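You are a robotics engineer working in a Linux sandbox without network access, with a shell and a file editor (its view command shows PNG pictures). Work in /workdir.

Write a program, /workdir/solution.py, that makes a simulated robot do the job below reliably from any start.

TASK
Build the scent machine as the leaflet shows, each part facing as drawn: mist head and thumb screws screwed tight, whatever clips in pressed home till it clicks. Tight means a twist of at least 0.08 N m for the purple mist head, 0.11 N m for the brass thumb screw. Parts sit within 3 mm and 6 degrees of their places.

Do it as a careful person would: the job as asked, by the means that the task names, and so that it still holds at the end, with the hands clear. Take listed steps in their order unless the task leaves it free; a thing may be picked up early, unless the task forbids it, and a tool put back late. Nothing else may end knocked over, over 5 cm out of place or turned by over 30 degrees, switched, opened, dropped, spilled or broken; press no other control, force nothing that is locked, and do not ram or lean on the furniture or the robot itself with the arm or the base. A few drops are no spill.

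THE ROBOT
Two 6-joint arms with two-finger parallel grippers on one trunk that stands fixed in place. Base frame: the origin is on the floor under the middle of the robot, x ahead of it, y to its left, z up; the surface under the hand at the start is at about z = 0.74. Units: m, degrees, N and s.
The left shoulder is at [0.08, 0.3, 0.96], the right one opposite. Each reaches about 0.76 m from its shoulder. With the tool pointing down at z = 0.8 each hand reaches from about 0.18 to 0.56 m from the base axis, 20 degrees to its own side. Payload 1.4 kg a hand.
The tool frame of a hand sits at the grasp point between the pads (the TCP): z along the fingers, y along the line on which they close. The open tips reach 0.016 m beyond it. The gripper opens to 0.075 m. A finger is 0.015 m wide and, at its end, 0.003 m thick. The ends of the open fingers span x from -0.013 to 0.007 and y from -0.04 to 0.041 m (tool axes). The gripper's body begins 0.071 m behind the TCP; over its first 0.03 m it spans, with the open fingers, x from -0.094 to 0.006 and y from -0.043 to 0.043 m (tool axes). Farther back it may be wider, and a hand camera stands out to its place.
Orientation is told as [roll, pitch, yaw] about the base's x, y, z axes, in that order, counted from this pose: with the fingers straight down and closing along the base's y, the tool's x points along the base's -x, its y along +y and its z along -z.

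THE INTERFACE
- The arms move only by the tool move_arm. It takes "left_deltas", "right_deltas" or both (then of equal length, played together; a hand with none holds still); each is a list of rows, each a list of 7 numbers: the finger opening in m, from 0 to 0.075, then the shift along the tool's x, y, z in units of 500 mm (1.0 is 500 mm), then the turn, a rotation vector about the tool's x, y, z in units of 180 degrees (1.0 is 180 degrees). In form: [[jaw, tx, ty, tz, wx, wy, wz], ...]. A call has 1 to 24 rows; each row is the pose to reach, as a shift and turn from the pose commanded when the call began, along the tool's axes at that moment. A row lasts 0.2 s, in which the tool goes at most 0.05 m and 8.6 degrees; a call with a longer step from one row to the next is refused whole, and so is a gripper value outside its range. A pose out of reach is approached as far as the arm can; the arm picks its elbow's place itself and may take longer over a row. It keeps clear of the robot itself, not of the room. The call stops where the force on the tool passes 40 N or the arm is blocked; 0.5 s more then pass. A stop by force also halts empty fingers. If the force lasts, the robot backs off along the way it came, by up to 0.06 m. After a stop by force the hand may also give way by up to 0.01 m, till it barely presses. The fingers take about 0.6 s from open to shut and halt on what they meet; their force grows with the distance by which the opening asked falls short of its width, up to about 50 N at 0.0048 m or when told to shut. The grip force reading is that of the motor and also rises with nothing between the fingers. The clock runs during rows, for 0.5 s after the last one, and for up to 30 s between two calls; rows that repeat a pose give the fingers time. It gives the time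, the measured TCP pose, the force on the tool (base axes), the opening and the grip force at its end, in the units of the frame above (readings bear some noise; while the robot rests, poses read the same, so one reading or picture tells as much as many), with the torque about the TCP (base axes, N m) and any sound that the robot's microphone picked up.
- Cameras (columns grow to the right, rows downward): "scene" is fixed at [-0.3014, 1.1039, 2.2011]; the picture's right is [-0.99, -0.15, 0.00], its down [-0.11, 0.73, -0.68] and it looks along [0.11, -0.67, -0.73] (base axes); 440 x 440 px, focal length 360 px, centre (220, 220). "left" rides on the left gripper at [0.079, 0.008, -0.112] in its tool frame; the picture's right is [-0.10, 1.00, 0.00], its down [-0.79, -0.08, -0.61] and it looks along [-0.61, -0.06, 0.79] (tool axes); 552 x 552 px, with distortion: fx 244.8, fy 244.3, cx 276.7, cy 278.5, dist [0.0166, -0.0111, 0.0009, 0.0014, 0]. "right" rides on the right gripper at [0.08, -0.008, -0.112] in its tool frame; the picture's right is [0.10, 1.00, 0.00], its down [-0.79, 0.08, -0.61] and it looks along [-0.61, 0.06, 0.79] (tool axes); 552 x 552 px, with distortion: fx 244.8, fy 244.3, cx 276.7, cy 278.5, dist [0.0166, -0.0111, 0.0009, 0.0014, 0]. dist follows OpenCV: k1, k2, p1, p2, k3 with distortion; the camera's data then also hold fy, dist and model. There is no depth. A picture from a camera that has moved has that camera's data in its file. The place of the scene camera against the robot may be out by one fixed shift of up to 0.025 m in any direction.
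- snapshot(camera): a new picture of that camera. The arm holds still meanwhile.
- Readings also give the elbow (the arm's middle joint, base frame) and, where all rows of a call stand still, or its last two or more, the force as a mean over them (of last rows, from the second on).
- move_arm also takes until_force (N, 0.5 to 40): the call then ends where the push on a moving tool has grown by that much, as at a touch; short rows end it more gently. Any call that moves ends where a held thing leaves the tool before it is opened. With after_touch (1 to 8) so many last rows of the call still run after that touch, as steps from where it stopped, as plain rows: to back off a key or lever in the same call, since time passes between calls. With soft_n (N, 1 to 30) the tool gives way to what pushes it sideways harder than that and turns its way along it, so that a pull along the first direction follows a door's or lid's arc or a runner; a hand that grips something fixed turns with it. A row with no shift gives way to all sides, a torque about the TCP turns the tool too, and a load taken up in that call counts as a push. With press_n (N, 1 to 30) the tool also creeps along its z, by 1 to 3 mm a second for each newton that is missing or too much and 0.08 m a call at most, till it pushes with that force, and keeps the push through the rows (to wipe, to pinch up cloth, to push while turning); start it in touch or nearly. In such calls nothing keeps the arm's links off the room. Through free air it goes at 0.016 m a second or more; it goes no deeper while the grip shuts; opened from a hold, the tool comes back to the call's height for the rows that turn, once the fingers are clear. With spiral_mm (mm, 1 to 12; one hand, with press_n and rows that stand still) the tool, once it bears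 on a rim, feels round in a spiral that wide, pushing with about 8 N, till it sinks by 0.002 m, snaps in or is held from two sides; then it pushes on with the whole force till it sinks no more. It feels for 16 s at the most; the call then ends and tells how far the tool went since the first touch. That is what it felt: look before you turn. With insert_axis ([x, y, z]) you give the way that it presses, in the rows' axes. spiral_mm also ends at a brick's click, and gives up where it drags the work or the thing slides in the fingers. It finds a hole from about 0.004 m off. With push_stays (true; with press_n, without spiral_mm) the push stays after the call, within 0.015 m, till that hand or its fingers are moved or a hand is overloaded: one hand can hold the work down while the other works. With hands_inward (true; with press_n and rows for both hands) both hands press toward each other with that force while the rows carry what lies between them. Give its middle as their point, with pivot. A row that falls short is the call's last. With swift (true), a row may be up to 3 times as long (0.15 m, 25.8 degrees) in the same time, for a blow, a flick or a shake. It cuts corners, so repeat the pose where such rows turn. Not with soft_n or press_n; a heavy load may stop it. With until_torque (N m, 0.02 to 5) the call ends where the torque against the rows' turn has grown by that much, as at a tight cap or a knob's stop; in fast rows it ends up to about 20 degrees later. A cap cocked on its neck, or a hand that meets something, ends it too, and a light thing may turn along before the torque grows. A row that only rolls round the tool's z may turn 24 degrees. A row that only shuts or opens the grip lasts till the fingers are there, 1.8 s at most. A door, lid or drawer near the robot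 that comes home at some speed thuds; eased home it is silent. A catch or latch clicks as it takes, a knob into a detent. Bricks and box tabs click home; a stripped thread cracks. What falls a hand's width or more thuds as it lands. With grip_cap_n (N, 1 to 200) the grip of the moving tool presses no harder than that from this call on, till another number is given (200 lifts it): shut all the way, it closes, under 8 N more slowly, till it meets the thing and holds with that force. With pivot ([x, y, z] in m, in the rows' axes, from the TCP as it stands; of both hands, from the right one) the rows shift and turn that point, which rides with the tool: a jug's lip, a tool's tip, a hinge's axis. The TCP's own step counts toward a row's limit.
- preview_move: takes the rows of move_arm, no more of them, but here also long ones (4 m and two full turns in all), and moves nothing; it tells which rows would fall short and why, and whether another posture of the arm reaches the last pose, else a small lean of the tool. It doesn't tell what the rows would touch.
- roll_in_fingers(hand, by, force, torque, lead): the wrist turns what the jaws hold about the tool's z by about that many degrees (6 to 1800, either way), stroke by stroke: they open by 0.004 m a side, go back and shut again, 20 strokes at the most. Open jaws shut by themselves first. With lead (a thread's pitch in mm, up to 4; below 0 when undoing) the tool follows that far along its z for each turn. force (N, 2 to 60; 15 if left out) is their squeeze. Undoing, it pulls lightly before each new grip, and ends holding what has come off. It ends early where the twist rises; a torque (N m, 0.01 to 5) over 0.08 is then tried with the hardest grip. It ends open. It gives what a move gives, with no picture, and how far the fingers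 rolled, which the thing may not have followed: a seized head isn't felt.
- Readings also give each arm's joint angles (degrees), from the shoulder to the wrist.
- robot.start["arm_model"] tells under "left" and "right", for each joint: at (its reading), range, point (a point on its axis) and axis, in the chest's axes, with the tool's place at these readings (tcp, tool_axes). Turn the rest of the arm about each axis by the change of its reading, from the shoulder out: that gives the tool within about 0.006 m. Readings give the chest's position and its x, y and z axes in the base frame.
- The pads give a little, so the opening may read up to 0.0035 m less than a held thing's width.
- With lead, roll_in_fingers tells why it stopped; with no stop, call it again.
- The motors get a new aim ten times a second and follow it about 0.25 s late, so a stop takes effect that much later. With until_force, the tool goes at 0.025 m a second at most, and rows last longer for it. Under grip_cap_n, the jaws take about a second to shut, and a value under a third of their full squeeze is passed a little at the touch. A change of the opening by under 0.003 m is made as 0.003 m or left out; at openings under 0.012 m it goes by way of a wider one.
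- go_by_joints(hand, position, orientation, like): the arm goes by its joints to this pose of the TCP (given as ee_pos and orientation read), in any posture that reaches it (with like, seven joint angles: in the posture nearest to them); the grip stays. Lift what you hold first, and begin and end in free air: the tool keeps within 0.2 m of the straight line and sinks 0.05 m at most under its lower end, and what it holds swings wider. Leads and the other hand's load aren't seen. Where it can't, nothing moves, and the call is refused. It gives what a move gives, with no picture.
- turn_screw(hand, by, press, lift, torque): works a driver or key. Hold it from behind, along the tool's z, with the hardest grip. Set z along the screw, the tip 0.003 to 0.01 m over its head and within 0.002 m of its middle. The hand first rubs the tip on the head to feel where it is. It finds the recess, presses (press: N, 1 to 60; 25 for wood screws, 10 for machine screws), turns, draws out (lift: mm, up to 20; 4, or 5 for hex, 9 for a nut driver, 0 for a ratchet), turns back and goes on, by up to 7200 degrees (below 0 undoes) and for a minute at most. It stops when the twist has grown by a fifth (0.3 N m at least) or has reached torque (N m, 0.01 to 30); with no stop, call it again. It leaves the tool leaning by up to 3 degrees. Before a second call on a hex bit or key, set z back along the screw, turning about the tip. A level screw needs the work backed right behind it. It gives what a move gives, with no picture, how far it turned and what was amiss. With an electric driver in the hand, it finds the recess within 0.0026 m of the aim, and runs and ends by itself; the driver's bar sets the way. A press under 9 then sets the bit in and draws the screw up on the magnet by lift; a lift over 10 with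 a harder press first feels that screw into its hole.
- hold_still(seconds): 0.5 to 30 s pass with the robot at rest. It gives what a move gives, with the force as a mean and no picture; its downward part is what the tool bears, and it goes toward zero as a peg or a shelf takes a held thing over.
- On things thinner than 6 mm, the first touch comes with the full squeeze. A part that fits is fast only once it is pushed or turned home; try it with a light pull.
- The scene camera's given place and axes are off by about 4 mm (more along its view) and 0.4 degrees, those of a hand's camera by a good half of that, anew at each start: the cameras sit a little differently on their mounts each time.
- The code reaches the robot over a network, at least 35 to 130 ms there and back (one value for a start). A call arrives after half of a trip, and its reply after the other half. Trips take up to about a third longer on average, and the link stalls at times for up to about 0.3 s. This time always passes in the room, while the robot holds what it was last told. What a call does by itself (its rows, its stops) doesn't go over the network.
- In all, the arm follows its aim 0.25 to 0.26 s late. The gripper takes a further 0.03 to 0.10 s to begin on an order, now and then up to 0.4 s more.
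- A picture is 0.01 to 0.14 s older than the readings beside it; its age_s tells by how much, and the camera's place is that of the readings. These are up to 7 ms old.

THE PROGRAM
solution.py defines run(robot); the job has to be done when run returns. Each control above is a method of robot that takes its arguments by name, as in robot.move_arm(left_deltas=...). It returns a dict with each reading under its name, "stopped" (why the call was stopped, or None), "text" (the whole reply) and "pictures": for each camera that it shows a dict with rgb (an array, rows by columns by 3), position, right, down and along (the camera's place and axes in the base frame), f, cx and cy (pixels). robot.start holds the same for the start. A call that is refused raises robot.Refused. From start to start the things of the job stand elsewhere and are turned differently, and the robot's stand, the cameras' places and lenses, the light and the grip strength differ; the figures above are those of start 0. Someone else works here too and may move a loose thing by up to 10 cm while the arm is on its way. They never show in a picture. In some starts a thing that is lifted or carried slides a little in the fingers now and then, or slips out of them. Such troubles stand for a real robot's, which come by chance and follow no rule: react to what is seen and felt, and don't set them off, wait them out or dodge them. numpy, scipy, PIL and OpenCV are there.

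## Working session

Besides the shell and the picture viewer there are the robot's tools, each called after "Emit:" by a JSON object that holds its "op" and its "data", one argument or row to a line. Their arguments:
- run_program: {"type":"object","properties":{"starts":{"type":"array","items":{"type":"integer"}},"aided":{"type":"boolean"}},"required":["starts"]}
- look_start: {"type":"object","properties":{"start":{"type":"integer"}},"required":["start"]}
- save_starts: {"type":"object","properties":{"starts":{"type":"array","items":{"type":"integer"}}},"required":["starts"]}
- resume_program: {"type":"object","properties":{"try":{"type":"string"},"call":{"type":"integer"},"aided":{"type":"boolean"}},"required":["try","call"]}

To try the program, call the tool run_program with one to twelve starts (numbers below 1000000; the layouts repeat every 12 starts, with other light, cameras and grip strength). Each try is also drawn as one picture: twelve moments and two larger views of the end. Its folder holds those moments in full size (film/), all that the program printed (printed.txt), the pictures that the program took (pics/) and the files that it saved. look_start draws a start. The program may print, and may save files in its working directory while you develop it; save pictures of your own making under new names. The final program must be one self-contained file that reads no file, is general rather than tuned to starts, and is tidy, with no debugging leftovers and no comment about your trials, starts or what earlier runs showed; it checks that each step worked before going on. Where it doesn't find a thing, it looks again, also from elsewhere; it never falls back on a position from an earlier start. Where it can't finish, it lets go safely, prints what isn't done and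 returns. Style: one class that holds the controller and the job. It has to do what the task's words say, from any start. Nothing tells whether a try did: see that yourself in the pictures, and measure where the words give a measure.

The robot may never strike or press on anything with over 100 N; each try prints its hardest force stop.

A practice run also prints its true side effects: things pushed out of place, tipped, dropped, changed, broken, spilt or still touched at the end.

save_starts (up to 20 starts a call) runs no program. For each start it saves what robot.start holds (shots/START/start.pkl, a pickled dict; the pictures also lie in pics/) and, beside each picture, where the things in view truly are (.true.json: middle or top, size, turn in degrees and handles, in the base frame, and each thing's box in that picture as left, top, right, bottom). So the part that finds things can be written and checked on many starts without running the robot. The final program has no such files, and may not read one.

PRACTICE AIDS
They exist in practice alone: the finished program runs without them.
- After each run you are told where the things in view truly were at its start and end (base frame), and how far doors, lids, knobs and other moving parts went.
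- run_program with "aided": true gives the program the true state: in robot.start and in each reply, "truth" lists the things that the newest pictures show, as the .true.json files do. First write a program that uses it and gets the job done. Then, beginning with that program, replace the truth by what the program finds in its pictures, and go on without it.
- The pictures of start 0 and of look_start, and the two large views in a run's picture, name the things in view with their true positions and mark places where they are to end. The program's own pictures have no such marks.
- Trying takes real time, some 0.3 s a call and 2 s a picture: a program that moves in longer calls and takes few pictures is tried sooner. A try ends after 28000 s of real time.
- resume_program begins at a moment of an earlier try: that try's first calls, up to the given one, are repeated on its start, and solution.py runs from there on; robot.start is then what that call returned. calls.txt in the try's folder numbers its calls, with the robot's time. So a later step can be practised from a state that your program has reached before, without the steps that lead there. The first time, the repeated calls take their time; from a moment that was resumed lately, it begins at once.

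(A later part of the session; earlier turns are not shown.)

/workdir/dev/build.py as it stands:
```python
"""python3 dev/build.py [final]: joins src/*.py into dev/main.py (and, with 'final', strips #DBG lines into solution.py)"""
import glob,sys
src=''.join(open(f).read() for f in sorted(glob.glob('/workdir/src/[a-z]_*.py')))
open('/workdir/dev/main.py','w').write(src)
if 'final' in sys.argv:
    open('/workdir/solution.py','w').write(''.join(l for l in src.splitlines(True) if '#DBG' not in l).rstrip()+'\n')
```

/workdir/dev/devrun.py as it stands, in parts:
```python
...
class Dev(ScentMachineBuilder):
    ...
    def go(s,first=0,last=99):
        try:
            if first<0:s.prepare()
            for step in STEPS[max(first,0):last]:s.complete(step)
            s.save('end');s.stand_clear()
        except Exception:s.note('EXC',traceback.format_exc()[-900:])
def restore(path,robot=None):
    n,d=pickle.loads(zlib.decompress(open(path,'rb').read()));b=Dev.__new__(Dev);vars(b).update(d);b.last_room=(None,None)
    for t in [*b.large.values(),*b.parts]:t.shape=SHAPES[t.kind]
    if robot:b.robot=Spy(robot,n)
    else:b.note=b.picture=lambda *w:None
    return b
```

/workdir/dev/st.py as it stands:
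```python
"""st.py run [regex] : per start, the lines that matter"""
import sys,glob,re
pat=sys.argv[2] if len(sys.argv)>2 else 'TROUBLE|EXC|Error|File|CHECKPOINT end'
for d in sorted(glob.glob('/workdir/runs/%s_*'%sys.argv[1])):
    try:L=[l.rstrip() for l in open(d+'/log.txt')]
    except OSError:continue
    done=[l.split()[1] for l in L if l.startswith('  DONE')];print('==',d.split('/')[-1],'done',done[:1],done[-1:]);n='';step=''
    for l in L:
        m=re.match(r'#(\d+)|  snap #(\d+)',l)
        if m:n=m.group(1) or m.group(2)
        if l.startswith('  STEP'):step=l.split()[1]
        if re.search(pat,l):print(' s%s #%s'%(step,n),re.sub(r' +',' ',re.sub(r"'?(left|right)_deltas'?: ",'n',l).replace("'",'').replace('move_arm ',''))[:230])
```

```bash
cd /workdir; python3 dev/st.py 039 | cut -c1-260
```

```text
== 039_start42 done ['0'] ['5']
 s5 #492  CHECKPOINT end call 492 clock 890 real 670 cpu 110
== 039_start43 done ['0'] ['0']
 s1 #182  TROUBLE there is no way to take the cell
 s1 #190  TROUBLE there is no way to take the cell
 s1 #198  TROUBLE there is no way to take the cell
 s1 #206  TROUBLE there is no way to take the cell
 s1 #214  TROUBLE there is no way to take the cell
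 s1 #222  TROUBLE there is no way to take the cell
 s1 #230  TROUBLE there is no way to take the cell
 s1 #238  TROUBLE there is no way to take the cell
 s1 #238  EXC Traceback (most recent call last):
 s1 #238  File "/workdir/dev/devrun.py", line 51, in go
 s1 #238  File "/workdir/dev/devrun.py", line 47, in complete
 s1 #238  File "/workdir/dev/main.py", line 2052, in complete
== 039_start44 done ['0'] ['3']
 s0 #238  TROUBLE the cell did not click
 s0 #259  TROUBLE the fingers shut to 0 mm on the cell
 s0 #302  TROUBLE the cell does not sit in its place
 s0 #323  TROUBLE the fingers shut to 0 mm on the cell
 s0 #381  TROUBLE the cell did not click
 s1 #442  TROUBLE the cell is not where it was
 s1 #479  TROUBLE the left hand did not get through its move (stopped in row 22 (left hand): the force on the tool passed its limit at 40 N (the readings are from after the stop); the commanded pose is now the measured one)
 s1 #505  TROUBLE the cell did not click
 s3 #625  TROUBLE the cell did not click
 s4 #676  TROUBLE the fingers shut to 0 mm on the card
 s4 #687  TROUBLE the card is not where it was
 s4 #702  TROUBLE the fingers shut to 16 mm on the card
 s4 #720  TROUBLE the card has to be taken in another way
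 s4 #742  TROUBLE the right hand did not get through its move (stopped in row 3 (right hand): the held thing left the tool; the commanded pose is now the measured one)
 s4 #761  TROUBLE the card has to be taken in another way
 s4 #784  TROUBLE the card cannot be handed over as it is held
 s4 #806  TROUBLE the card has to be taken in another way
 s4 #806  EXC Traceback (most recent call last):
 s4 #806  File "/workdir/dev/devrun.py", line 51, in go
 s4 #806  File "/workdir/dev/devrun.py", line 47, in complete
 s4 #806  File "/workdir/dev/main.py", line 2052, in complete
== 039_start45 done ['0'] ['3']
 s2 #302  TROUBLE the cell has to be taken in another way
 s2 #369  TROUBLE the cell did not click
 s2 #407  TROUBLE the cell does not sit in its place
 s4 #538  TROUBLE there is no way to take the card
 s4 #546  TROUBLE there is no way to take the card
 s4 #554  TROUBLE there is no way to take the card
 s4 #562  TROUBLE there is no way to take the card
 s4 #570  TROUBLE there is no way to take the card
 s4 #578  TROUBLE there is no way to take the card
 s4 #586  TROUBLE there is no way to take the card
 s4 #594  TROUBLE there is no way to take the card
 s4 #594  EXC Traceback (most recent call last):
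 s4 #594  File "/workdir/dev/devrun.py", line 51, in go
 s4 #594  File "/workdir/dev/devrun.py", line 47, in complete
 s4 #594  File "/workdir/dev/main.py", line 2052, in complete
== 039_start46 done ['0'] ['0']
 s #124  TROUBLE the machine is not where it was
 s0 #137  TROUBLE there is no way to take the cell
 s1 #218  TROUBLE the machine is not where it was
 s1 #277  TROUBLE the right hand did not get through its move (None)
 s1 #322  TROUBLE the machine is not where it was
 s1 #332  TROUBLE the machine is not where it was
 s1 #342  TROUBLE the machine is not where it was
 s1 #354  TROUBLE the machine is not where it was
 s1 #364  TROUBLE the machine is not where it was
 s1 #410  TROUBLE the machine is not where it was
 s1 #410  EXC Traceback (most recent call last):
 s1 #410  File "/workdir/dev/devrun.py", line 51, in go
 s1 #410  File "/workdir/dev/devrun.py", line 47, in complete
 s1 #410  File "/workdir/dev/main.py", line 2052, in complete
== 039_start47 done ['0'] ['0']
 s #166  TROUBLE the machine is not where it was
 s0 #223  TROUBLE the machine is not where it was
 s1 #342  TROUBLE there is no way to take the cell
 s1 #350  TROUBLE there is no way to take the cell
 s1 #359  TROUBLE there is no way to take the cell
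 s1 #367  TROUBLE there is no way to take the cell
 s1 #376  TROUBLE there is no way to take the cell
 s1 #384  TROUBLE there is no way to take the cell
 s1 #392  TROUBLE there is no way to take the cell
 s1 #400  TROUBLE there is no way to take the cell
 s1 #400  EXC Traceback (most recent call last):
 s1 #400  File "/workdir/dev/devrun.py", line 51, in go
 s1 #400  File "/workdir/dev/devrun.py", line 47, in complete
 s1 #400  File "/workdir/dev/main.py", line 2052, in complete
```

```bash
cd /workdir; cat > solution.py <<'E'
import sys;sys.path.insert(0,'/workdir/dev')
from devrun import *
def run(robot):
    restore('/workdir/runs/039_start42/ck_end.pkl',robot).go(6,99)
E
python3 dev/build.py; python3 dev/lg.py 039_start44 150 330 'anchor|settled|register|lift|vote|spot|sight' | head -150
```

```text
167 stand 45.08 14.24
167 plan 28.9 left 5 [420. 50. 0. 0. 0. -90.]
169 before chassis 1.18 0.82 [-0.42 -1.67 1.62 -0.3 0.92 0.28]
#176 t353 l {n2, grip_cap_n: 45} F[-0.6, 0.3, 0.4] w11.6 g44
180 held chassis 1.16 0.80 [-2.2 -0.49 0.32 -0.21 -1.03 -1.28] slid 1.16
#182 t363 l {n6, press_n: 4} F[-0.3, 0.9, -4.9] w11.6 g44
#183 t365 l {n6, press_n: 4} F[-0.3, 0.8, -3.0] w11.6 g43
#184 t367 l {n6, press_n: 4} F[-1.1, 1.4, 0.2] w11.6 g44
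188 stand 13.73 14.24
188 CHECKPOINT s0 call 188 clock 370 real 341 cpu 82
188 STEP 0 cell
192 examine cell [(1.24, 0.89, ([-1.06, 1.16, 1.29, 0.37, -2.19, 0.55])), (1.35, 0.89, ([-1.36, 1.08, 1.82, 0.31, -0.18, 0.62]))]
192 plan cell 0.8 left left 14.5 [-1.5 0. 11. ] tilts 0.2 15.0 [0.8, 100.4, inf, inf]
194 before cell 1.26 0.88 [ 1.38 0.36 -0.26 1.27 0.19 -0.66]
#198 t390 l {n2, grip_cap_n: 45} F[-2.5, -0.4, 0.6] w13.2 g45
200 held cell 1.08 0.81 [-0.43 -0.05 0.93 -0. -1.32 -0.08] slid 1.10
202 held cell 0.99 0.77 [-0.64 0.12 1.21 -0.03 -1.2 -0.61] slid 1.01
204 held cell 1.02 0.81 [-0.46 0.06 0.99 -0.1 -1.66 -0.03] slid 1.01
210 held cell 1.02 0.83 [-0.47 0.17 1. -0.1 -1.3 0.52] slid 1.01
215 TRUE(ch) cell [-75.3 -37.3 41. ] yaw 0 tilt 15.0
#216 t409 l {n6, press_n: 4} F[0.8, -0.8, 3.4] w13.2 g45
#217 t416 l {n6, press_n: 6, spiral_mm: 5} F[0.9, 0.0, -0.3] w13.2 g46 the left went: [-0.0025, 0.0017, -0.0063] | row 6 (left hand): SANK
224 is_in cell 0.87 0.61 [ 0.48 -0.09 5.29 -4.69 -0.76 0.84]
224 TRUE(ch) cell [-74.3 -38.3 29. ] yaw 4 tilt 14.0
#226 t436 l {n2, grip_cap_n: 15} F[0.9, -0.6, 0.2] w0.5 g0
#231 t441 l {n6, press_n: 4} F[-0.9, -0.2, 4.3] w0.5 g0
231 touched [-0.1 -0.6 2.1 -0.0 -0.2 0.0]
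#232 t443 l {n8, press_n: 16} F[-2.0, 1.0, 13.2] w0.3 g0
232 pressed [-0.2 -1.1 0.2 -0.0 -0.0 -0.0]
#233 t446 l {n8, press_n: 24} F[-1.9, 4.5, 21.9] w0.3 g0
233 pressed [-0.3 -1.4 -1.2 -0.1 0.3 -0.2]
#234 t448 l {n8, press_n: 30} F[-5.2, 3.9, 29.4] w0.3 g0
234 pressed [-0.3 -2.0 -2.5 -0.0 0.5 -0.2]
#235 t450 l {n8, press_n: 30} F[-3.0, 4.4, 29.4] w0.3 g0
235 pressed [-0.4 -2.0 -2.7 -0.0 0.8 -0.1]
#236 t452 l {n8, press_n: 30} F[-2.2, 2.9, 30.1] w0.3 g0
236 pressed [-0.3 -2.0 -2.9 -0.0 1.0 -0.2]
238 TROUBLE the cell did not click
246 is_in cell 0.81 0.49 [ 0.39 -0.49 4.81 -6.41 0.05 3.44]
246 TRUE(ch) cell [-74.3 -38.3 29. ] yaw 2 tilt 13.0
250 examine cell [(1.19, 0.86, ([ 0.42, 2.67, 3.45, -6.05, -3.47, -0.15])), (1.19, 0.85, ([ 0. , 2.81, 4.25, -5.24, -10.96, 1.22]))]
250 plan cell 1.0 left left 14.5 [ -1.5 0. -11. ] tilts 13.1 15.0 [1.0, 100.3, 4.5, 100.9]
252 before cell 1.22 0.86 [ 0.53 1.07 -0.21 0.99 0.05 -1.36]
#259 t487 l {n2, grip_cap_n: 45} F[-1.8, 2.8, 9.7] w0.0 g0
259 TROUBLE the fingers shut to 0 mm on the cell
267 is_in cell 0.40 0.36 [-0.22 2.01 3.69 -0.02 -0.11 0.51]
271 examine cell [(0.43, 0.38, ([ 1.78, -1.67, 0.82, 5.3 , -0.29, 1.5 ])), (1.27, 0.81, ([ 14. , 0.85, -1.98, 79.8 , -161.22, -0.18]))]
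271 plan cell 3.9 left left 14.5 [ -1.5 0. -13. ] tilts 15.0 0.0 [4.0, 104.0, 6.3, 103.7]
273 before cell 1.28 0.91 [-0.74 -0.66 -0.58 -0.53 -0.81 0.3 ]
#280 t523 l {n2, grip_cap_n: 45} F[-0.8, -3.2, 9.0] w13.2 g44
282 held cell 0.64 0.31 [ 1.53 -0.38 -0.27 0.37 -0.96 -0.03] slid 1.10 [-1.08 -0.03 -6.29 0.08 0.14 0.42]
284 held cell 1.14 0.84 [-0.16 0.09 0.25 -0.04 -1.24 -0.37] slid 1.10
286 held cell 1.12 0.82 [ 0.13 -0.09 0.01 0.03 -0.9 0.15] slid 1.12
293 held cell 1.14 0.84 [ 0.12 -0.09 -0.04 0.02 -1. 0.11] slid 1.14
293 TRUE(ch) cell [-75.3 -37.3 41. ] yaw -1 tilt 71.0
#294 t539 l {n6, press_n: 4} F[-0.5, -0.8, 4.9] w13.2 g44
#295 t552 l {n6, press_n: 6, spiral_mm: 5} F[-1.3, 0.3, 1.0] w13.2 g44 the left went: [-0.0027, 0.0021, -0.0089] | row 6 (left hand): SANK
302 is_in cell 1.18 0.83 [ 0.65 0.31 4.61 -9.14 2.07 1.41]
302 TRUE(ch) cell [-75.3 -37.3 28. ] yaw 2 tilt 77.0
302 TROUBLE the cell does not sit in its place
310 is_in cell 1.21 0.86 [ 0.5 0.4 4.54 -8.88 0.35 2.2 ]
310 TRUE(ch) cell [-75.3 -37.3 28. ] yaw 2 tilt 77.0
314 examine cell [(1.22, 0.89, ([ 0.53, 2.1 , 2.03, 1.45, -1.22, 1.01])), (1.3, 0.84, ([ -0.04, 2.84, 2.84, -9.98, 177.89, -23.15]))]
314 plan cell 0.9 left left 14.5 [ -1.5 0. -11. ] tilts 5.9 15.0 [0.9, 100.5, 5.0, 102.0]
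316 before cell 1.23 0.89 [-0.69 -2.61 0.84 -1.19 -0.13 -2.92]
#323 t594 l {n2, grip_cap_n: 45} F[-5.0, 1.0, 16.6] w0.0 g4
323 TROUBLE the fingers shut to 0 mm on the cell
```

Emit:
{"op": "resume_program", "data": {
  "try": "039_start42",
  "call": 492,
  "aided": true
}}

```text
start 42: the program ran to its end; ended at 1909 s after 624 calls; force stops 0; side effects: sm head is still touched; picture: runs/040_start42/film.png
truly, at the start (base frame, m): scent machine chassis middle [0.52, 0.075, 0.784], turned 175.0 degrees; black fan middle [0.413, -0.368, 0.76], turned 175.0 degrees; yellow air filter middle [0.453, -0.225, 0.768], turned -90.0 degrees; air pump middle [0.593, -0.132, 0.771], turned 96.0 degrees; square oil bottle middle [0.637, -0.323, 0.769], turned -56.0 degrees; white suction tube middle [0.562, -0.183, 0.769], turned 133.0 degrees; white cover middle [0.622, 0.385, 0.794], turned -90.0 degrees; blue cell middle [0.395, 0.401, 0.747], turned 104.0 degrees; blue cell middle [0.465, 0.413, 0.753], turned 43.0 degrees; blue cell middle [0.386, 0.533, 0.747], turned 24.0 degrees; red cell strap middle [0.488, 0.236, 0.745], turned 88.0 degrees; green circuit card middle [0.392, -0.082, 0.744], turned -141.0 degrees; orange air bridge middle [0.65, -0.261, 0.753], turned 173.0 degrees; purple mist head middle [0.514, -0.179, 0.761], turned -34.0 degrees; brass thumb screw middle [0.696, -0.083, 0.752], turned 30.0 degrees; brass thumb screw middle [0.399, -0.219, 0.752], turned -164.0 degrees
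truly, at the end (base frame, m): scent machine chassis middle [0.432, 0.081, 0.784], turned -89.0 degrees; black fan middle [0.411, 0.088, 0.764], turned -89.0 degrees; yellow air filter middle [0.386, 0.088, 0.764], turned -89.0 degrees; air pump middle [0.45, 0.093, 0.769], turned 127.0 degrees; square oil bottle middle [0.46, 0.014, 0.767], turned 92.0 degrees; white cover middle [0.622, 0.385, 0.794], turned -90.0 degrees; blue cell middle [0.418, 0.156, 0.763], turned -89.0 degrees; blue cell middle [0.392, 0.155, 0.763], turned -88.0 degrees; red cell strap middle [0.431, 0.156, 0.776], turned 91.0 degrees; green circuit card middle [0.411, 0.015, 0.767], turned -89.0 degrees; orange air bridge middle [0.451, 0.077, 0.794], turned -89.0 degrees; purple mist head middle [0.46, 0.014, 0.81], turned -164.0 degrees; brass thumb screw middle [0.696, -0.083, 0.752], turned 30.0 degrees; brass thumb screw middle [0.399, -0.219, 0.752], turned -164.0 degrees; silver nozzle middle [0.589, 0.235, 0.749], turned 122.0 degrees; black timer wheel middle [0.401, 0.339, 0.747], turned -90.0 degrees
```

```bash
cd /workdir; cp dev/../pics/m.png pics/m44.png; python3 dev/st.py 040 'TROUBLE|EXC|Error|File|CHECKPOINT|plan|is_in' | cut -c1-220
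```

```text
== 040_start42 done ['6'] ['11']
 s #  CHECKPOINT s6 call 492 clock 890 real 0 cpu 1
 s6 #497  plan filter 0.55 right right 8 [ 1.97 0. 14.54] tilts 14.84 15.00 [5.1, 102.7, 0.6, 100.0]
 s6 #542  is_in filter 1.18 0.88 [-0.55 0.2 -0.68 -0.45 3.63 -0.73]
 s6 #542  CHECKPOINT s7 call 542 clock 974 real 48 cpu 5
 s7 #546  plan fan 1.16 right right 12 [ 3.26 0. 19.37] tilts 15.32 15.00 [inf, inf, 1.2, 100.0]
 s7 #649  is_in fan 0.68 0.52 [-0.32 -0.54 2.38 0.68 3.01 1.2 ]
 s7 #649  CHECKPOINT s8 call 649 clock 1168 real 185 cpu 9
 s8 #653  plan bottle 4.59 right left 35.00 [ 5.31 0. -16.8 ] tilts 29.95 120.00 [inf, inf, inf, 100.4, 4.6]
 s8 #766  TROUBLE the bottle does not go in
 s8 #780  plan bottle 4.52 left right 35.00 [6.81 0. 0.8 ] tilts 30.85 120.00 [inf, 100.6, inf, inf, 4.5]
 s8 #822  is_in bottle 1.10 0.68 [-0.52 -0.58 0.32 -0.91 1.43 0.48]
 s8 #822  CHECKPOINT s9 call 822 clock 1470 real 416 cpu 17
 s9 #826  plan pump 2.44 right right 27 [-6.8 0. 16.78] tilts 29.51 30.00 [8.5, 102.6, 2.4, 100.4]
 s9 #855  is_in pump 0.73 0.64 [ 0.31 -0.34 -0.73 0.19 -0.31 0.45]
 s9 #855  CHECKPOINT s10 call 855 clock 1532 real 455 cpu 20
 s10 #859  plan tube 0.38 right right 14.00 [ 1.5 0. 21.5] tilts 0.38 0.00 [5.4, 102.3, 0.4, 100.0]
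 s10 #885  is_in tube 1.12 0.82 [ 1.29 1.19 -0.13 0. -1.3 -0.17]
 s10 #885  CHECKPOINT s11 call 885 clock 1587 real 500 cpu 22
 s11 #893  plan bridge inf left left 14 [-12.5 0. -2. ] tilts 179.40 180.00 [inf, inf, inf, inf]
 s11 #893  TROUBLE there is no way to take the bridge
 s11 #905  plan bridge inf left left 14 [-12.5 0. -2. ] tilts 179.54 180.00 [inf, inf, inf, inf]
 s11 #905  TROUBLE there is no way to take the bridge
 s11 #917  plan bridge inf left left 14 [-12.5 0. -2. ] tilts 179.25 180.00 [inf, inf, inf, inf]
 s11 #917  TROUBLE there is no way to take the bridge
 s11 #929  plan bridge 7.68 right right 14 [-21.8 0. 10.51] tilts 32.37 30.00 [inf, inf, 7.7, 106.6]
 s11 #958  is_in bridge 1.26 0.89 [ 0.51 0.02 -0.73 -0.06 -1.92 -0.42]
 s11 #958  CHECKPOINT s12 call 958 clock 1682 real 557 cpu 28
 s12 #962  plan mist head 5.27 right left 30 [ -5.31 0. -17.8 ] tilts 29.34 120.00 [inf, inf, inf, 100.0, 5.3]
 s12 #1005  is_in mist head 1.16 0.67 [ 0.3 -1. 3.5 -0.5 -0.55 -0.41]
 s12 #1010  TROUBLE a move of the left hand was refused (row 7 steps farther than a row can; nothing moved)
 s12 #1019  is_in mist head 1.20 0.72 [ 0.3 -0.8 3.51 -0.33 -0.52 -4.53]
 s12 #1024  TROUBLE a move of the left hand was refused (row 7 steps farther than a row can; nothing moved)
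 s12 #1033  is_in mist head 1.22 0.73 [ 0.74 -0.38 3.34 0.03 -0.94 4.65]
 s12 #1040  TROUBLE a move of the left hand was refused (row 7 steps farther than a row can; nothing moved)
 s12 #1049  is_in mist head 1.16 0.68 [ 0.62 -0.48 4.84 -0.01 -0.08 0.46]
 s12 #1054  TROUBLE a move of the left hand was refused (row 7 steps farther than a row can; nothing moved)
 s12 #1063  is_in mist head 1.18 0.70 [ 0.45 -0.23 3.43 -0.39 -0.42 -3.34]
 s12 #1071  TROUBLE a move of the left hand was refused (row 7 steps farther than a row can; nothing moved)
 s12 #1080  is_in mist head 1.16 0.69 [ 1.11 -0.56 4.89 0.14 0.12 0.09]
 s12 #1086  TROUBLE a move of the left hand was refused (row 7 steps farther than a row can; nothing moved)
 s12 #1095  is_in mist head 1.12 0.67 [ 0.41 0.36 4.85 -0.18 0.15 0.88]
 s12 #1100  TROUBLE a move of the left hand was refused (row 7 steps farther than a row can; nothing moved)
 s12 #1109  is_in mist head 1.18 0.70 [ 0.3 0.29 3.82 -0.57 -0.44 -3.89]
 s12 #1115  TROUBLE a move of the left hand was refused (row 7 steps farther than a row can; nothing moved)
 s12 #1115  EXC Traceback (most recent call last):
 s12 #1115  File "/workdir/dev/devrun.py", line 51, in go
 s12 #1115  File "/workdir/dev/devrun.py", line 47, in complete
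 s12 #1115  File "/workdir/dev/main.py", line 2052, in complete
```

View /workdir/pics/m44.png

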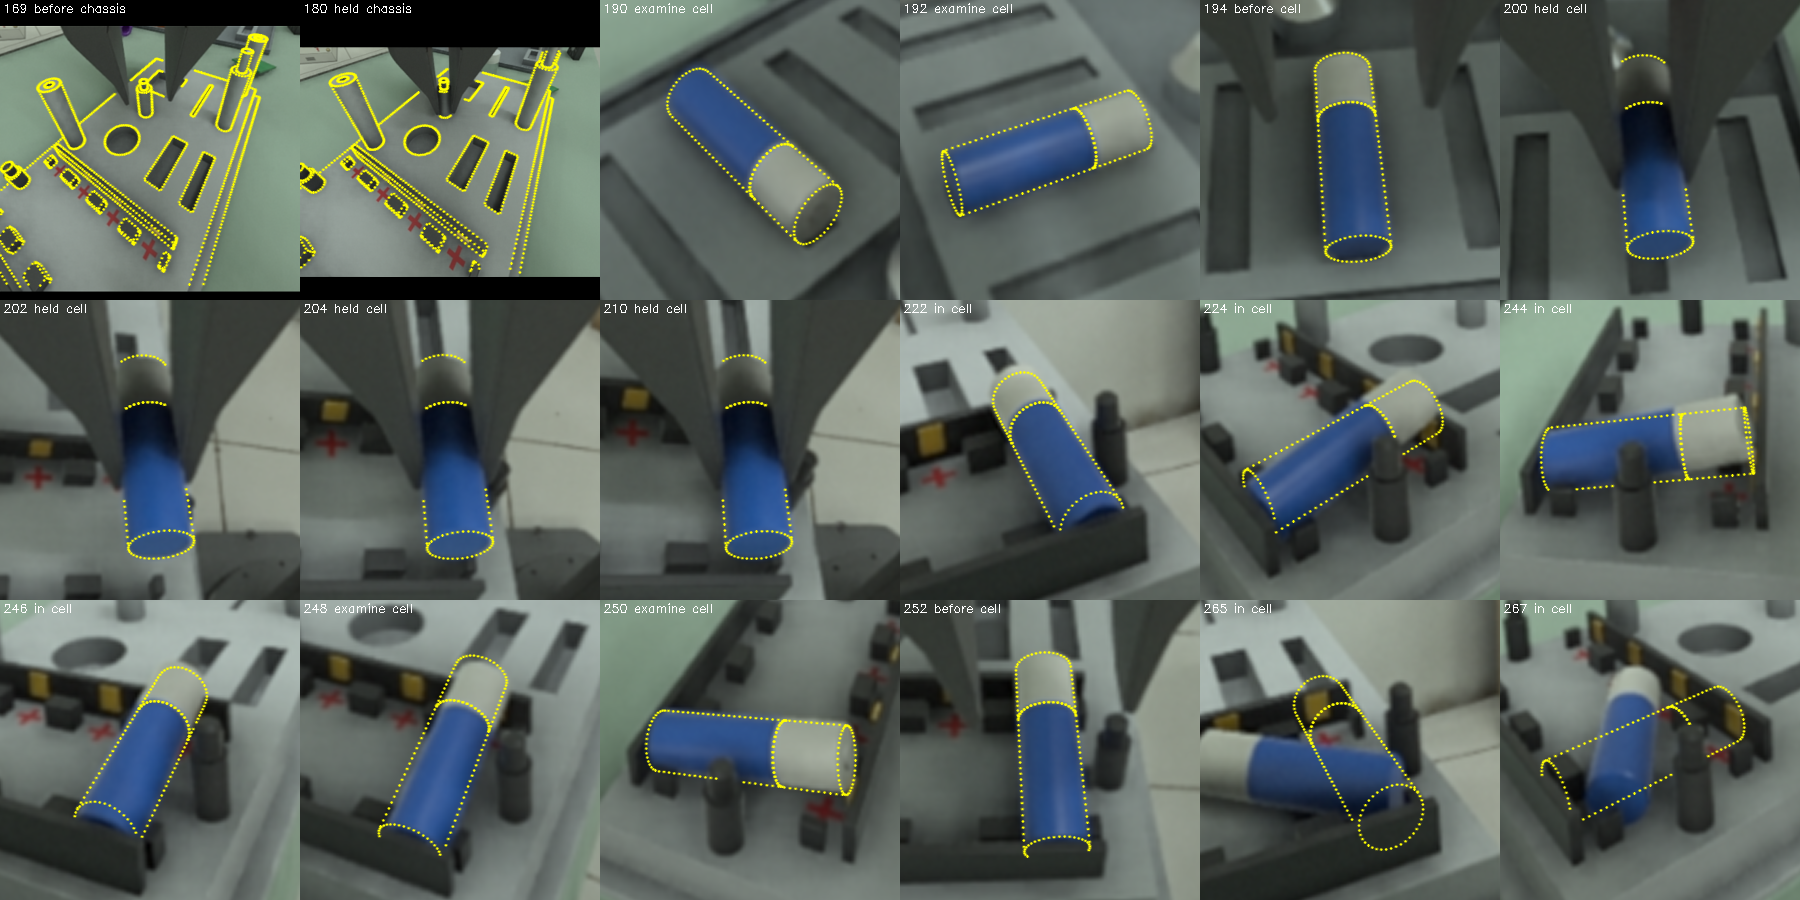

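```bash
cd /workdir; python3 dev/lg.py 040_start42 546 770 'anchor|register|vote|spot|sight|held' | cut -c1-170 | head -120
```

```text
546 examine fan [(1.28, 0.86, ([ 0.6 , -0.72, -0.55, 0.62, -0.18, -0.34])), (1.27, 0.85, ([ 0.48, -0.55, -0.19, 10.24, 89.24, -0.98]))]
546 plan fan 1.1 right right 12 [ 3.2 0. 19.3] tilts 15.3 15.0 [inf, inf, 1.2, 100.0]
548 before fan 1.32 0.92 [ 0.93 1.48 -1.52 0.49 -0.16 -0.09]
553 settled [ 0.7 -0.4 -0.2 -0. -0.0 -0.1]
#554 t992 r {n2, grip_cap_n: 45} F[-0.4, 0.3, -0.2] w11.2 g36
564 settled [-0.1 0.4 -0.3 0.2 0.1 -0.1]
571 settled [ 0.3 1.2 2.5 0.3 -0.1 0.0]
571 TRUE(ch) fan [-15.4 -23.7 39. ] yaw 1 tilt 5.0
#572 t1014 r {n6, press_n: 4} F[-0.7, -0.9, 4.3] w11.2 g36
572 lift [ 1.0 2.9 13.2]
#573 t1031 r {n6, press_n: 6, spiral_mm: 5} F[1.4, 0.1, 10.3] w11.2 g36 the right went: [-0.0006, -0.0011, -0.0011]
573 lift [-0.1 3.1 10.9]
583 settled [ 0.8 -0.0 -0.1 0.0 -0.1 0.2]
590 settled [-2.1 -1.1 0.8 -0.2 0.3 0.0]
590 TRUE(ch) fan [-12.4 -24.7 37. ] yaw 1 tilt 5.0
#591 t1046 r {n6, press_n: 4} F[-2.6, -4.2, 4.0] w11.2 g36
591 lift [-2.5 -1.3 15.6]
#592 t1064 r {n6, press_n: 6, spiral_mm: 5} F[-2.4, -4.4, 6.0] w11.2 g36 the right went: [0.0017, 0.0023, -0.0033]
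592 lift [-0.8 1.7 11.5]
601 settled [ 0.0 -0.2 -0.5 -0.1 -0.1 -0.0]
606 settled [ 0.1 0.0 -0.0 0.0 -0.1 -0.0]
606 TRUE(ch) fan [-12.4 -22.7 36. ] yaw 0 tilt 11.0
#607 t1078 r {n6, press_n: 4} F[-4.6, -6.6, 2.9] w11.2 g36
607 lift [ 0.3 -0.1 12.8]
#608 t1095 r {n6, press_n: 6, spiral_mm: 5} F[0.0, -0.1, 8.9] w11.2 g36 the right went: [0.0004, -0.0001, -0.0011]
608 lift [ 2.1 -1.1 10.8]
618 settled [-0.3 -0.2 -0.9 -0.2 0.0 0.2]
620 settled [ 0.2 0.0 1.1 -0.3 0.0 -0.4]
620 TRUE(ch) fan [-15.4 -22.7 37. ] yaw 0 tilt 10.0
#621 t1106 r {n6, press_n: 4} F[0.2, -0.4, 3.0] w11.2 g36
621 lift [ 1.8 2.8 13.7]
#622 t1123 r {n6, press_n: 6, spiral_mm: 5} F[-0.3, -2.9, 9.4] w11.2 g36 the right went: [-0.0006, -0.001, -0.001]
622 lift [ 0.4 2.4 11.0]
632 settled [0.0 0.9 1.6 0.2 0.1 0.1]
639 settled [ 1.6 0.4 0.7 0.0 -0.0 -0.1]
639 TRUE(ch) fan [ -9.3 -21.8 39. ] yaw -1 tilt 15.0
#640 t1139 r {n6, press_n: 4} F[0.1, 0.9, 4.2] w11.2 g36
#641 t1141 r {n6, press_n: 4} F[-1.0, 0.0, 5.7] w11.2 g36
641 lift [ 0.7 -3.9 7.0]
#642 t1158 r {n6, press_n: 6, spiral_mm: 5} F[0.0, 2.2, 8.4] w11.2 g37 the right went: [0.0009, 0.0005, -0.0017]
642 lift [ 2.1 -3.9 5.1]
649 is_in fan 0.68 0.52 [-0.32 -0.54 2.38 0.68 3.01 1.2 ]
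649 TRUE(ch) fan [ -5.3 -20.9 28. ] yaw 0 tilt 12.0
649 DONE 7 fan
649 CHECKPOINT s8 call 649 clock 1168 real 185 cpu 9
649 STEP 8 bottle
653 examine bottle [(1.11, 0.71, ([ 0.64, -1.46, 1.33, -0.56, 0.19, -0.67])), (1.26, 0.76, ([ 4.7 , 1.25, -3.54, 106.07, 69.16, 127.16]))]
653 plan bottle 4.5 right left 35.0 [ 5.3 0. -16.8 ] tilts 29.9 120.0 [inf, inf, inf, 100.4, 4.6]
655 before bottle 1.20 0.83 [ 0.28 -0.06 -1.13 -0.64 1.07 -0.19]
658 settled [-0.5 -0.5 -0.1 0.0 0.1 -0.3 ]
#659 t1185 r {n2, grip_cap_n: 45} F[0.8, -0.2, 1.0] w35.6 g42
661 handover 0.5 [400. -50. 150.] [ 0.3 0.8 -0.5 ] [ 0.3 -0.8 -0.3] 35.00
667 before bottle 0.87 0.49 [-0.21 -6.76 -3.54 -1.71 1.04 -1.8 ]
673 settled [ 1.3 -0.5 0.3 -0.1 -0.3 0.2]
#674 t1209 l {n2, grip_cap_n: 45} F[0.9, 2.0, -0.2] w35.3 g41
689 settled [-0.2 -0.0 0.1 -0.1 0.0 0. ]
694 settled [-0.2 -0.4 -0.0 0.1 -0.0 -0. ]
694 TRUE(ch) bottle [70.3 19.7 34. ] yaw -1 tilt 88.0
#695 t1237 l {n6, press_n: 4} F[1.4, -0.4, 4.3] w35.3 g41
695 lift [-0.5 -0.3 15.2 ]
#696 t1254 l {n6, press_n: 6, spiral_mm: 5} F[-4.2, 1.0, 6.3] w35.3 g40 the left went: [-0.0001, 0.0008, -0.0021]
696 lift [ 1.3 1.3 12.6]
706 settled [ 0.2 0.2 -0.6 -0.2 -0.3 -0.0]
713 settled [-0.4 -0.4 1.7 -0.0 -0.0 -0.0]
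713 TRUE(ch) bottle [69.3 19.7 38. ] yaw -1 tilt 89.0
#714 t1269 l {n6, press_n: 4} F[0.0, -0.2, 4.2] w35.3 g41
714 lift [ 2.2 -3.6 14.6]
#715 t1286 l {n6, press_n: 6, spiral_mm: 5} F[-4.7, 0.5, 8.6] w35.3 g40 the left went: [0.0015, 0.0005, -0.0002]
715 lift [ 6.1 -0.8 13.6]
725 settled [-0.5 0.3 -0.9 -0.0 0.1 -0.1]
732 settled [ 0.4 0.5 0.4 0.0 0.0 -0.0]
732 TRUE(ch) bottle [71.3 20.7 36. ] yaw -1 tilt 88.0
#733 t1301 l {n6, press_n: 4} F[2.8, -1.9, 4.9] w35.3 g41
733 lift [ 1.3 -1.1 14.3]
#734 t1318 l {n6, press_n: 6, spiral_mm: 5} F[-0.7, -0.7, 5.2] w35.3 g41 the left went: [-0.001, -0.001, -0.0011]
734 lift [ 1.0 -2.1 12.5]
740 settled [-0.0 0.1 -0.1 0.4 -0.0 0.1]
743 settled [ 0.3 -0.0 -0.5 0.2 0.0 -0. ]
743 TRUE(ch) bottle [66.3 21.8 35. ] yaw -1 tilt 88.0
#744 t1327 l {n6, press_n: 4} F[-1.2, -0.5, 2.0] w35.3 g41
744 lift [0.2 0.6 8.8]
#745 t1344 l {n6, press_n: 6, spiral_mm: 5} F[-5.0, 1.3, 7.4] w35.3 g41 the left went: [-0.0001, 0.0008, -0.0001]
745 lift [1.3 2.7 4.2]
755 settled [ 0.1 -1.3 2.6 -0.1 -0.0 0.0]
762 settled [ 0.3 -0.1 1.9 -0.0 0.0 0.0]
762 TRUE(ch) bottle [69.3 18.7 40. ] yaw -1 tilt 89.0
#763 t1360 l {n6, press_n: 4} F[-4.4, 2.2, 3.1] w35.3 g41
763 lift [-0.3 -0.5 12.6]
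#764 t1377 l {n6, press_n: 6, spiral_mm: 5} F[-6.0, 3.2, 9.1] w35.3 g40 the left went: [0.0026, -0.0007, -0.0027]
764 lift [ 3.1 -0.5 9.8]
766 TROUBLE the bottle does not go in
```

```bash
cd /workdir; python3 dev/lg.py 040_start42 544 690 'anchor|register|vote|spot|sight|settled|lift|press_n' | grep held | cut -c1-170 | head -30; ls runs/040_start42/c | sed -n 1,200p | tr '\n' ' ' | cut -c1-1500; cat dev/cr.py
```

```text
556 held fan 1.32 0.93 [-0.94 0.28 0.58 -0.59 -0.17 -0.42] slid 1.33
559 held fan 0.96 0.69 [-1.14 -0.02 0.57 0.38 1.54 -0.31] slid 1.05 [-1.44 0.6 1.08 -0.03 1.94 -1.97]
561 held fan 0.92 0.79 [-0.34 -0.31 0.22 -0.61 1.95 -0.2 ] slid 1.06 [ 5.77 -1.74 -7.19 -0. 5.38 -0.29]
565 held fan 0.92 0.77 [-0.61 0.39 0.52 -0.62 -0.15 0.39] slid 0.94
577 held fan 0.78 0.56 [ 0.26 0.15 -0.92 0.23 -0.17 -0.09] slid 0.79
584 held fan 0.93 0.75 [ 0.1 0.19 -0.26 -0.83 0.22 0.86] slid 0.89
596 held fan 0.78 0.58 [-2.01 0.99 1.58 -0.54 -1.23 0.28] slid 0.89 [-5.29 1.44 5.71 0.33 -2.72 0.05]
602 held fan 0.80 0.62 [-0.14 1.06 -0.12 -1.02 0.38 0.52] slid 1.10 [ 0.34 -0.09 -2.27 -0.06 6.41 -0.06]
612 held fan 0.76 0.59 [-1.34 1.1 1.47 -0.22 -2.22 -0.44] slid 0.88 [ -4.03 1.28 1.56 -0.35 -12.92 -0.31]
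619 held fan 0.90 0.76 [-1.08 0.45 0.26 -0.6 -1.1 0.57] slid 0.98 [ 1.73 0.36 -2.85 -1.04 3.57 0.22]
626 held fan 0.66 0.50 [ 0.29 0.26 -0.38 0.85 -1.41 -0.35] slid 0.86 [-5.75 1.27 4.92 -0.73 3.63 0.37]
633 held fan 0.71 0.59 [-0.14 0.44 0.32 0.54 -0.3 -0.88] slid 0.82 [-0.93 0.88 2.16 0.87 -3.25 -1.8 ]
661 held bottle 1.11 0.75 [-2.69 0.09 1.26 -0.21 -2.4 -0.05] slid 1.11
665 held bottle 1.04 0.68 [-2.83 -0.12 1.47 0.1 -2.8 -0.1 ] slid 1.12 [ -0.51 -0.21 -5.71 0.64 -10.66 -0.59]
679 held bottle 0.69 0.27 [-0.23 0.07 1.45 0.01 -1.48 -0.51] slid 0.90 [-4.26 0.07 10.33 0.02 2.04 -0.77]
682 held bottle 0.96 0.50 [-0.19 -0.42 -0.63 -0.02 -1.23 0.37] slid 1.00
684 held bottle 0.97 0.52 [ 0.91 -0.18 -1.73 -0.68 -0.31 0.37] slid 1.03 [-1.85 -0.34 4.75 0.6 2.56 0.43]
690 held bottle 0.90 0.46 [ 0.93 -0.21 -1.72 0.07 -0.31 -0.03] slid 0.93
0495_examine.png 0497_examine.png 0499_before.png 0505_held.png 0507_held.png 0509_held.png 0512_held.png 0524_held.png 0527_held.png 0540_in.png 0542_in.png 0544_examine.png 0546_examine.png 0548_before.png 0556_held.png 0559_held.png 0561_held.png 0565_held.png 0577_held.png 0584_held.png 0596_held.png 0602_held.png 0612_held.png 0619_held.png 0626_held.png 0633_held.png 0647_in.png 0649_in.png 0651_examine.png 0653_examine.png 0655_before.png 0661_held.png 0665_held.png 0667_before.png 0679_held.png 0682_held.png 0684_held.png 0690_held.png 0700_held.png 0707_held.png 0719_held.png 0726_held.png 0738_held.png 0741_held.png 0749_held.png 0756_held.png 0778_examine.png 0780_examine.png 0783_before.png 0789_held.png 0793_held.png 0795_before.png 0804_held.png 0807_held.png 0809_held.png 0811_held.png 0820_in.png 0822_in.png 0824_examine.png 0826_examine.png 0828_before.png 0834_held.png 0836_held.png 0838_held.png 0844_held.png 0853_in.png 0855_in.png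 0857_examine.png 0859_examine.png 0861_before.png 0867_held.png 0869_held.png 0871_held.png 0874_held.png 0883_in.png 0885_in.png 0887_examine.png 0889_examine.png 0891_examine.png 0893_examine.png 0899_examine.png 0901_examine.png 0903_examine.png 0905_examine.png 0911_examine.png 0913_examine.png 0915_examine.png 0917_examine.png 0923_examine.png 0925_examine.png 0927_examine.png 0929_examine.png 0931_before.png 0937_held.png 0939_held.png 0941_held.png 0948_held.png 0956_in.png 0958_in.png 0960_examine.png 0962_examine.png 09
import sys,glob,cv2,numpy as np
d=sorted(glob.glob('/workdir/runs/%s*'%sys.argv[1]))[-1];lo,hi=int(sys.argv[2]),int(sys.argv[3])
F=[f for f in sorted(glob.glob(d+'/c/*%s*.png'%(sys.argv[4] if len(sys.argv)>4 else ''))) if lo<=int(f.split('/')[-1][:4])<=hi][:24]
ims=[cv2.imread(f) for f in F];c=min(len(ims),6)
while len(ims)%c:ims.append(ims[0]*0)
cv2.imwrite('/workdir/pics/m.png',np.vstack([np.hstack(ims[i:i+c]) for i in range(0,len(ims),c)]))
```

```bash
cd /workdir; python3 - <<'E'
import cv2,numpy as np
d='/workdir/runs/040_start42/c/'
N='0548_before 0556_held 0559_held 0561_held 0565_held 0577_held 0602_held 0633_held 0647_in 0649_in 0651_examine 0653_examine 0655_before 0661_held 0667_before 0679_held 0684_held 0807_held'.split()
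ims=[cv2.imread(d+n+'.png') for n in N]
cv2.imwrite('pics/m.png',np.vstack([np.hstack(ims[i:i+6]) for i in range(0,18,6)]))
E
```

```text
(no output)
```

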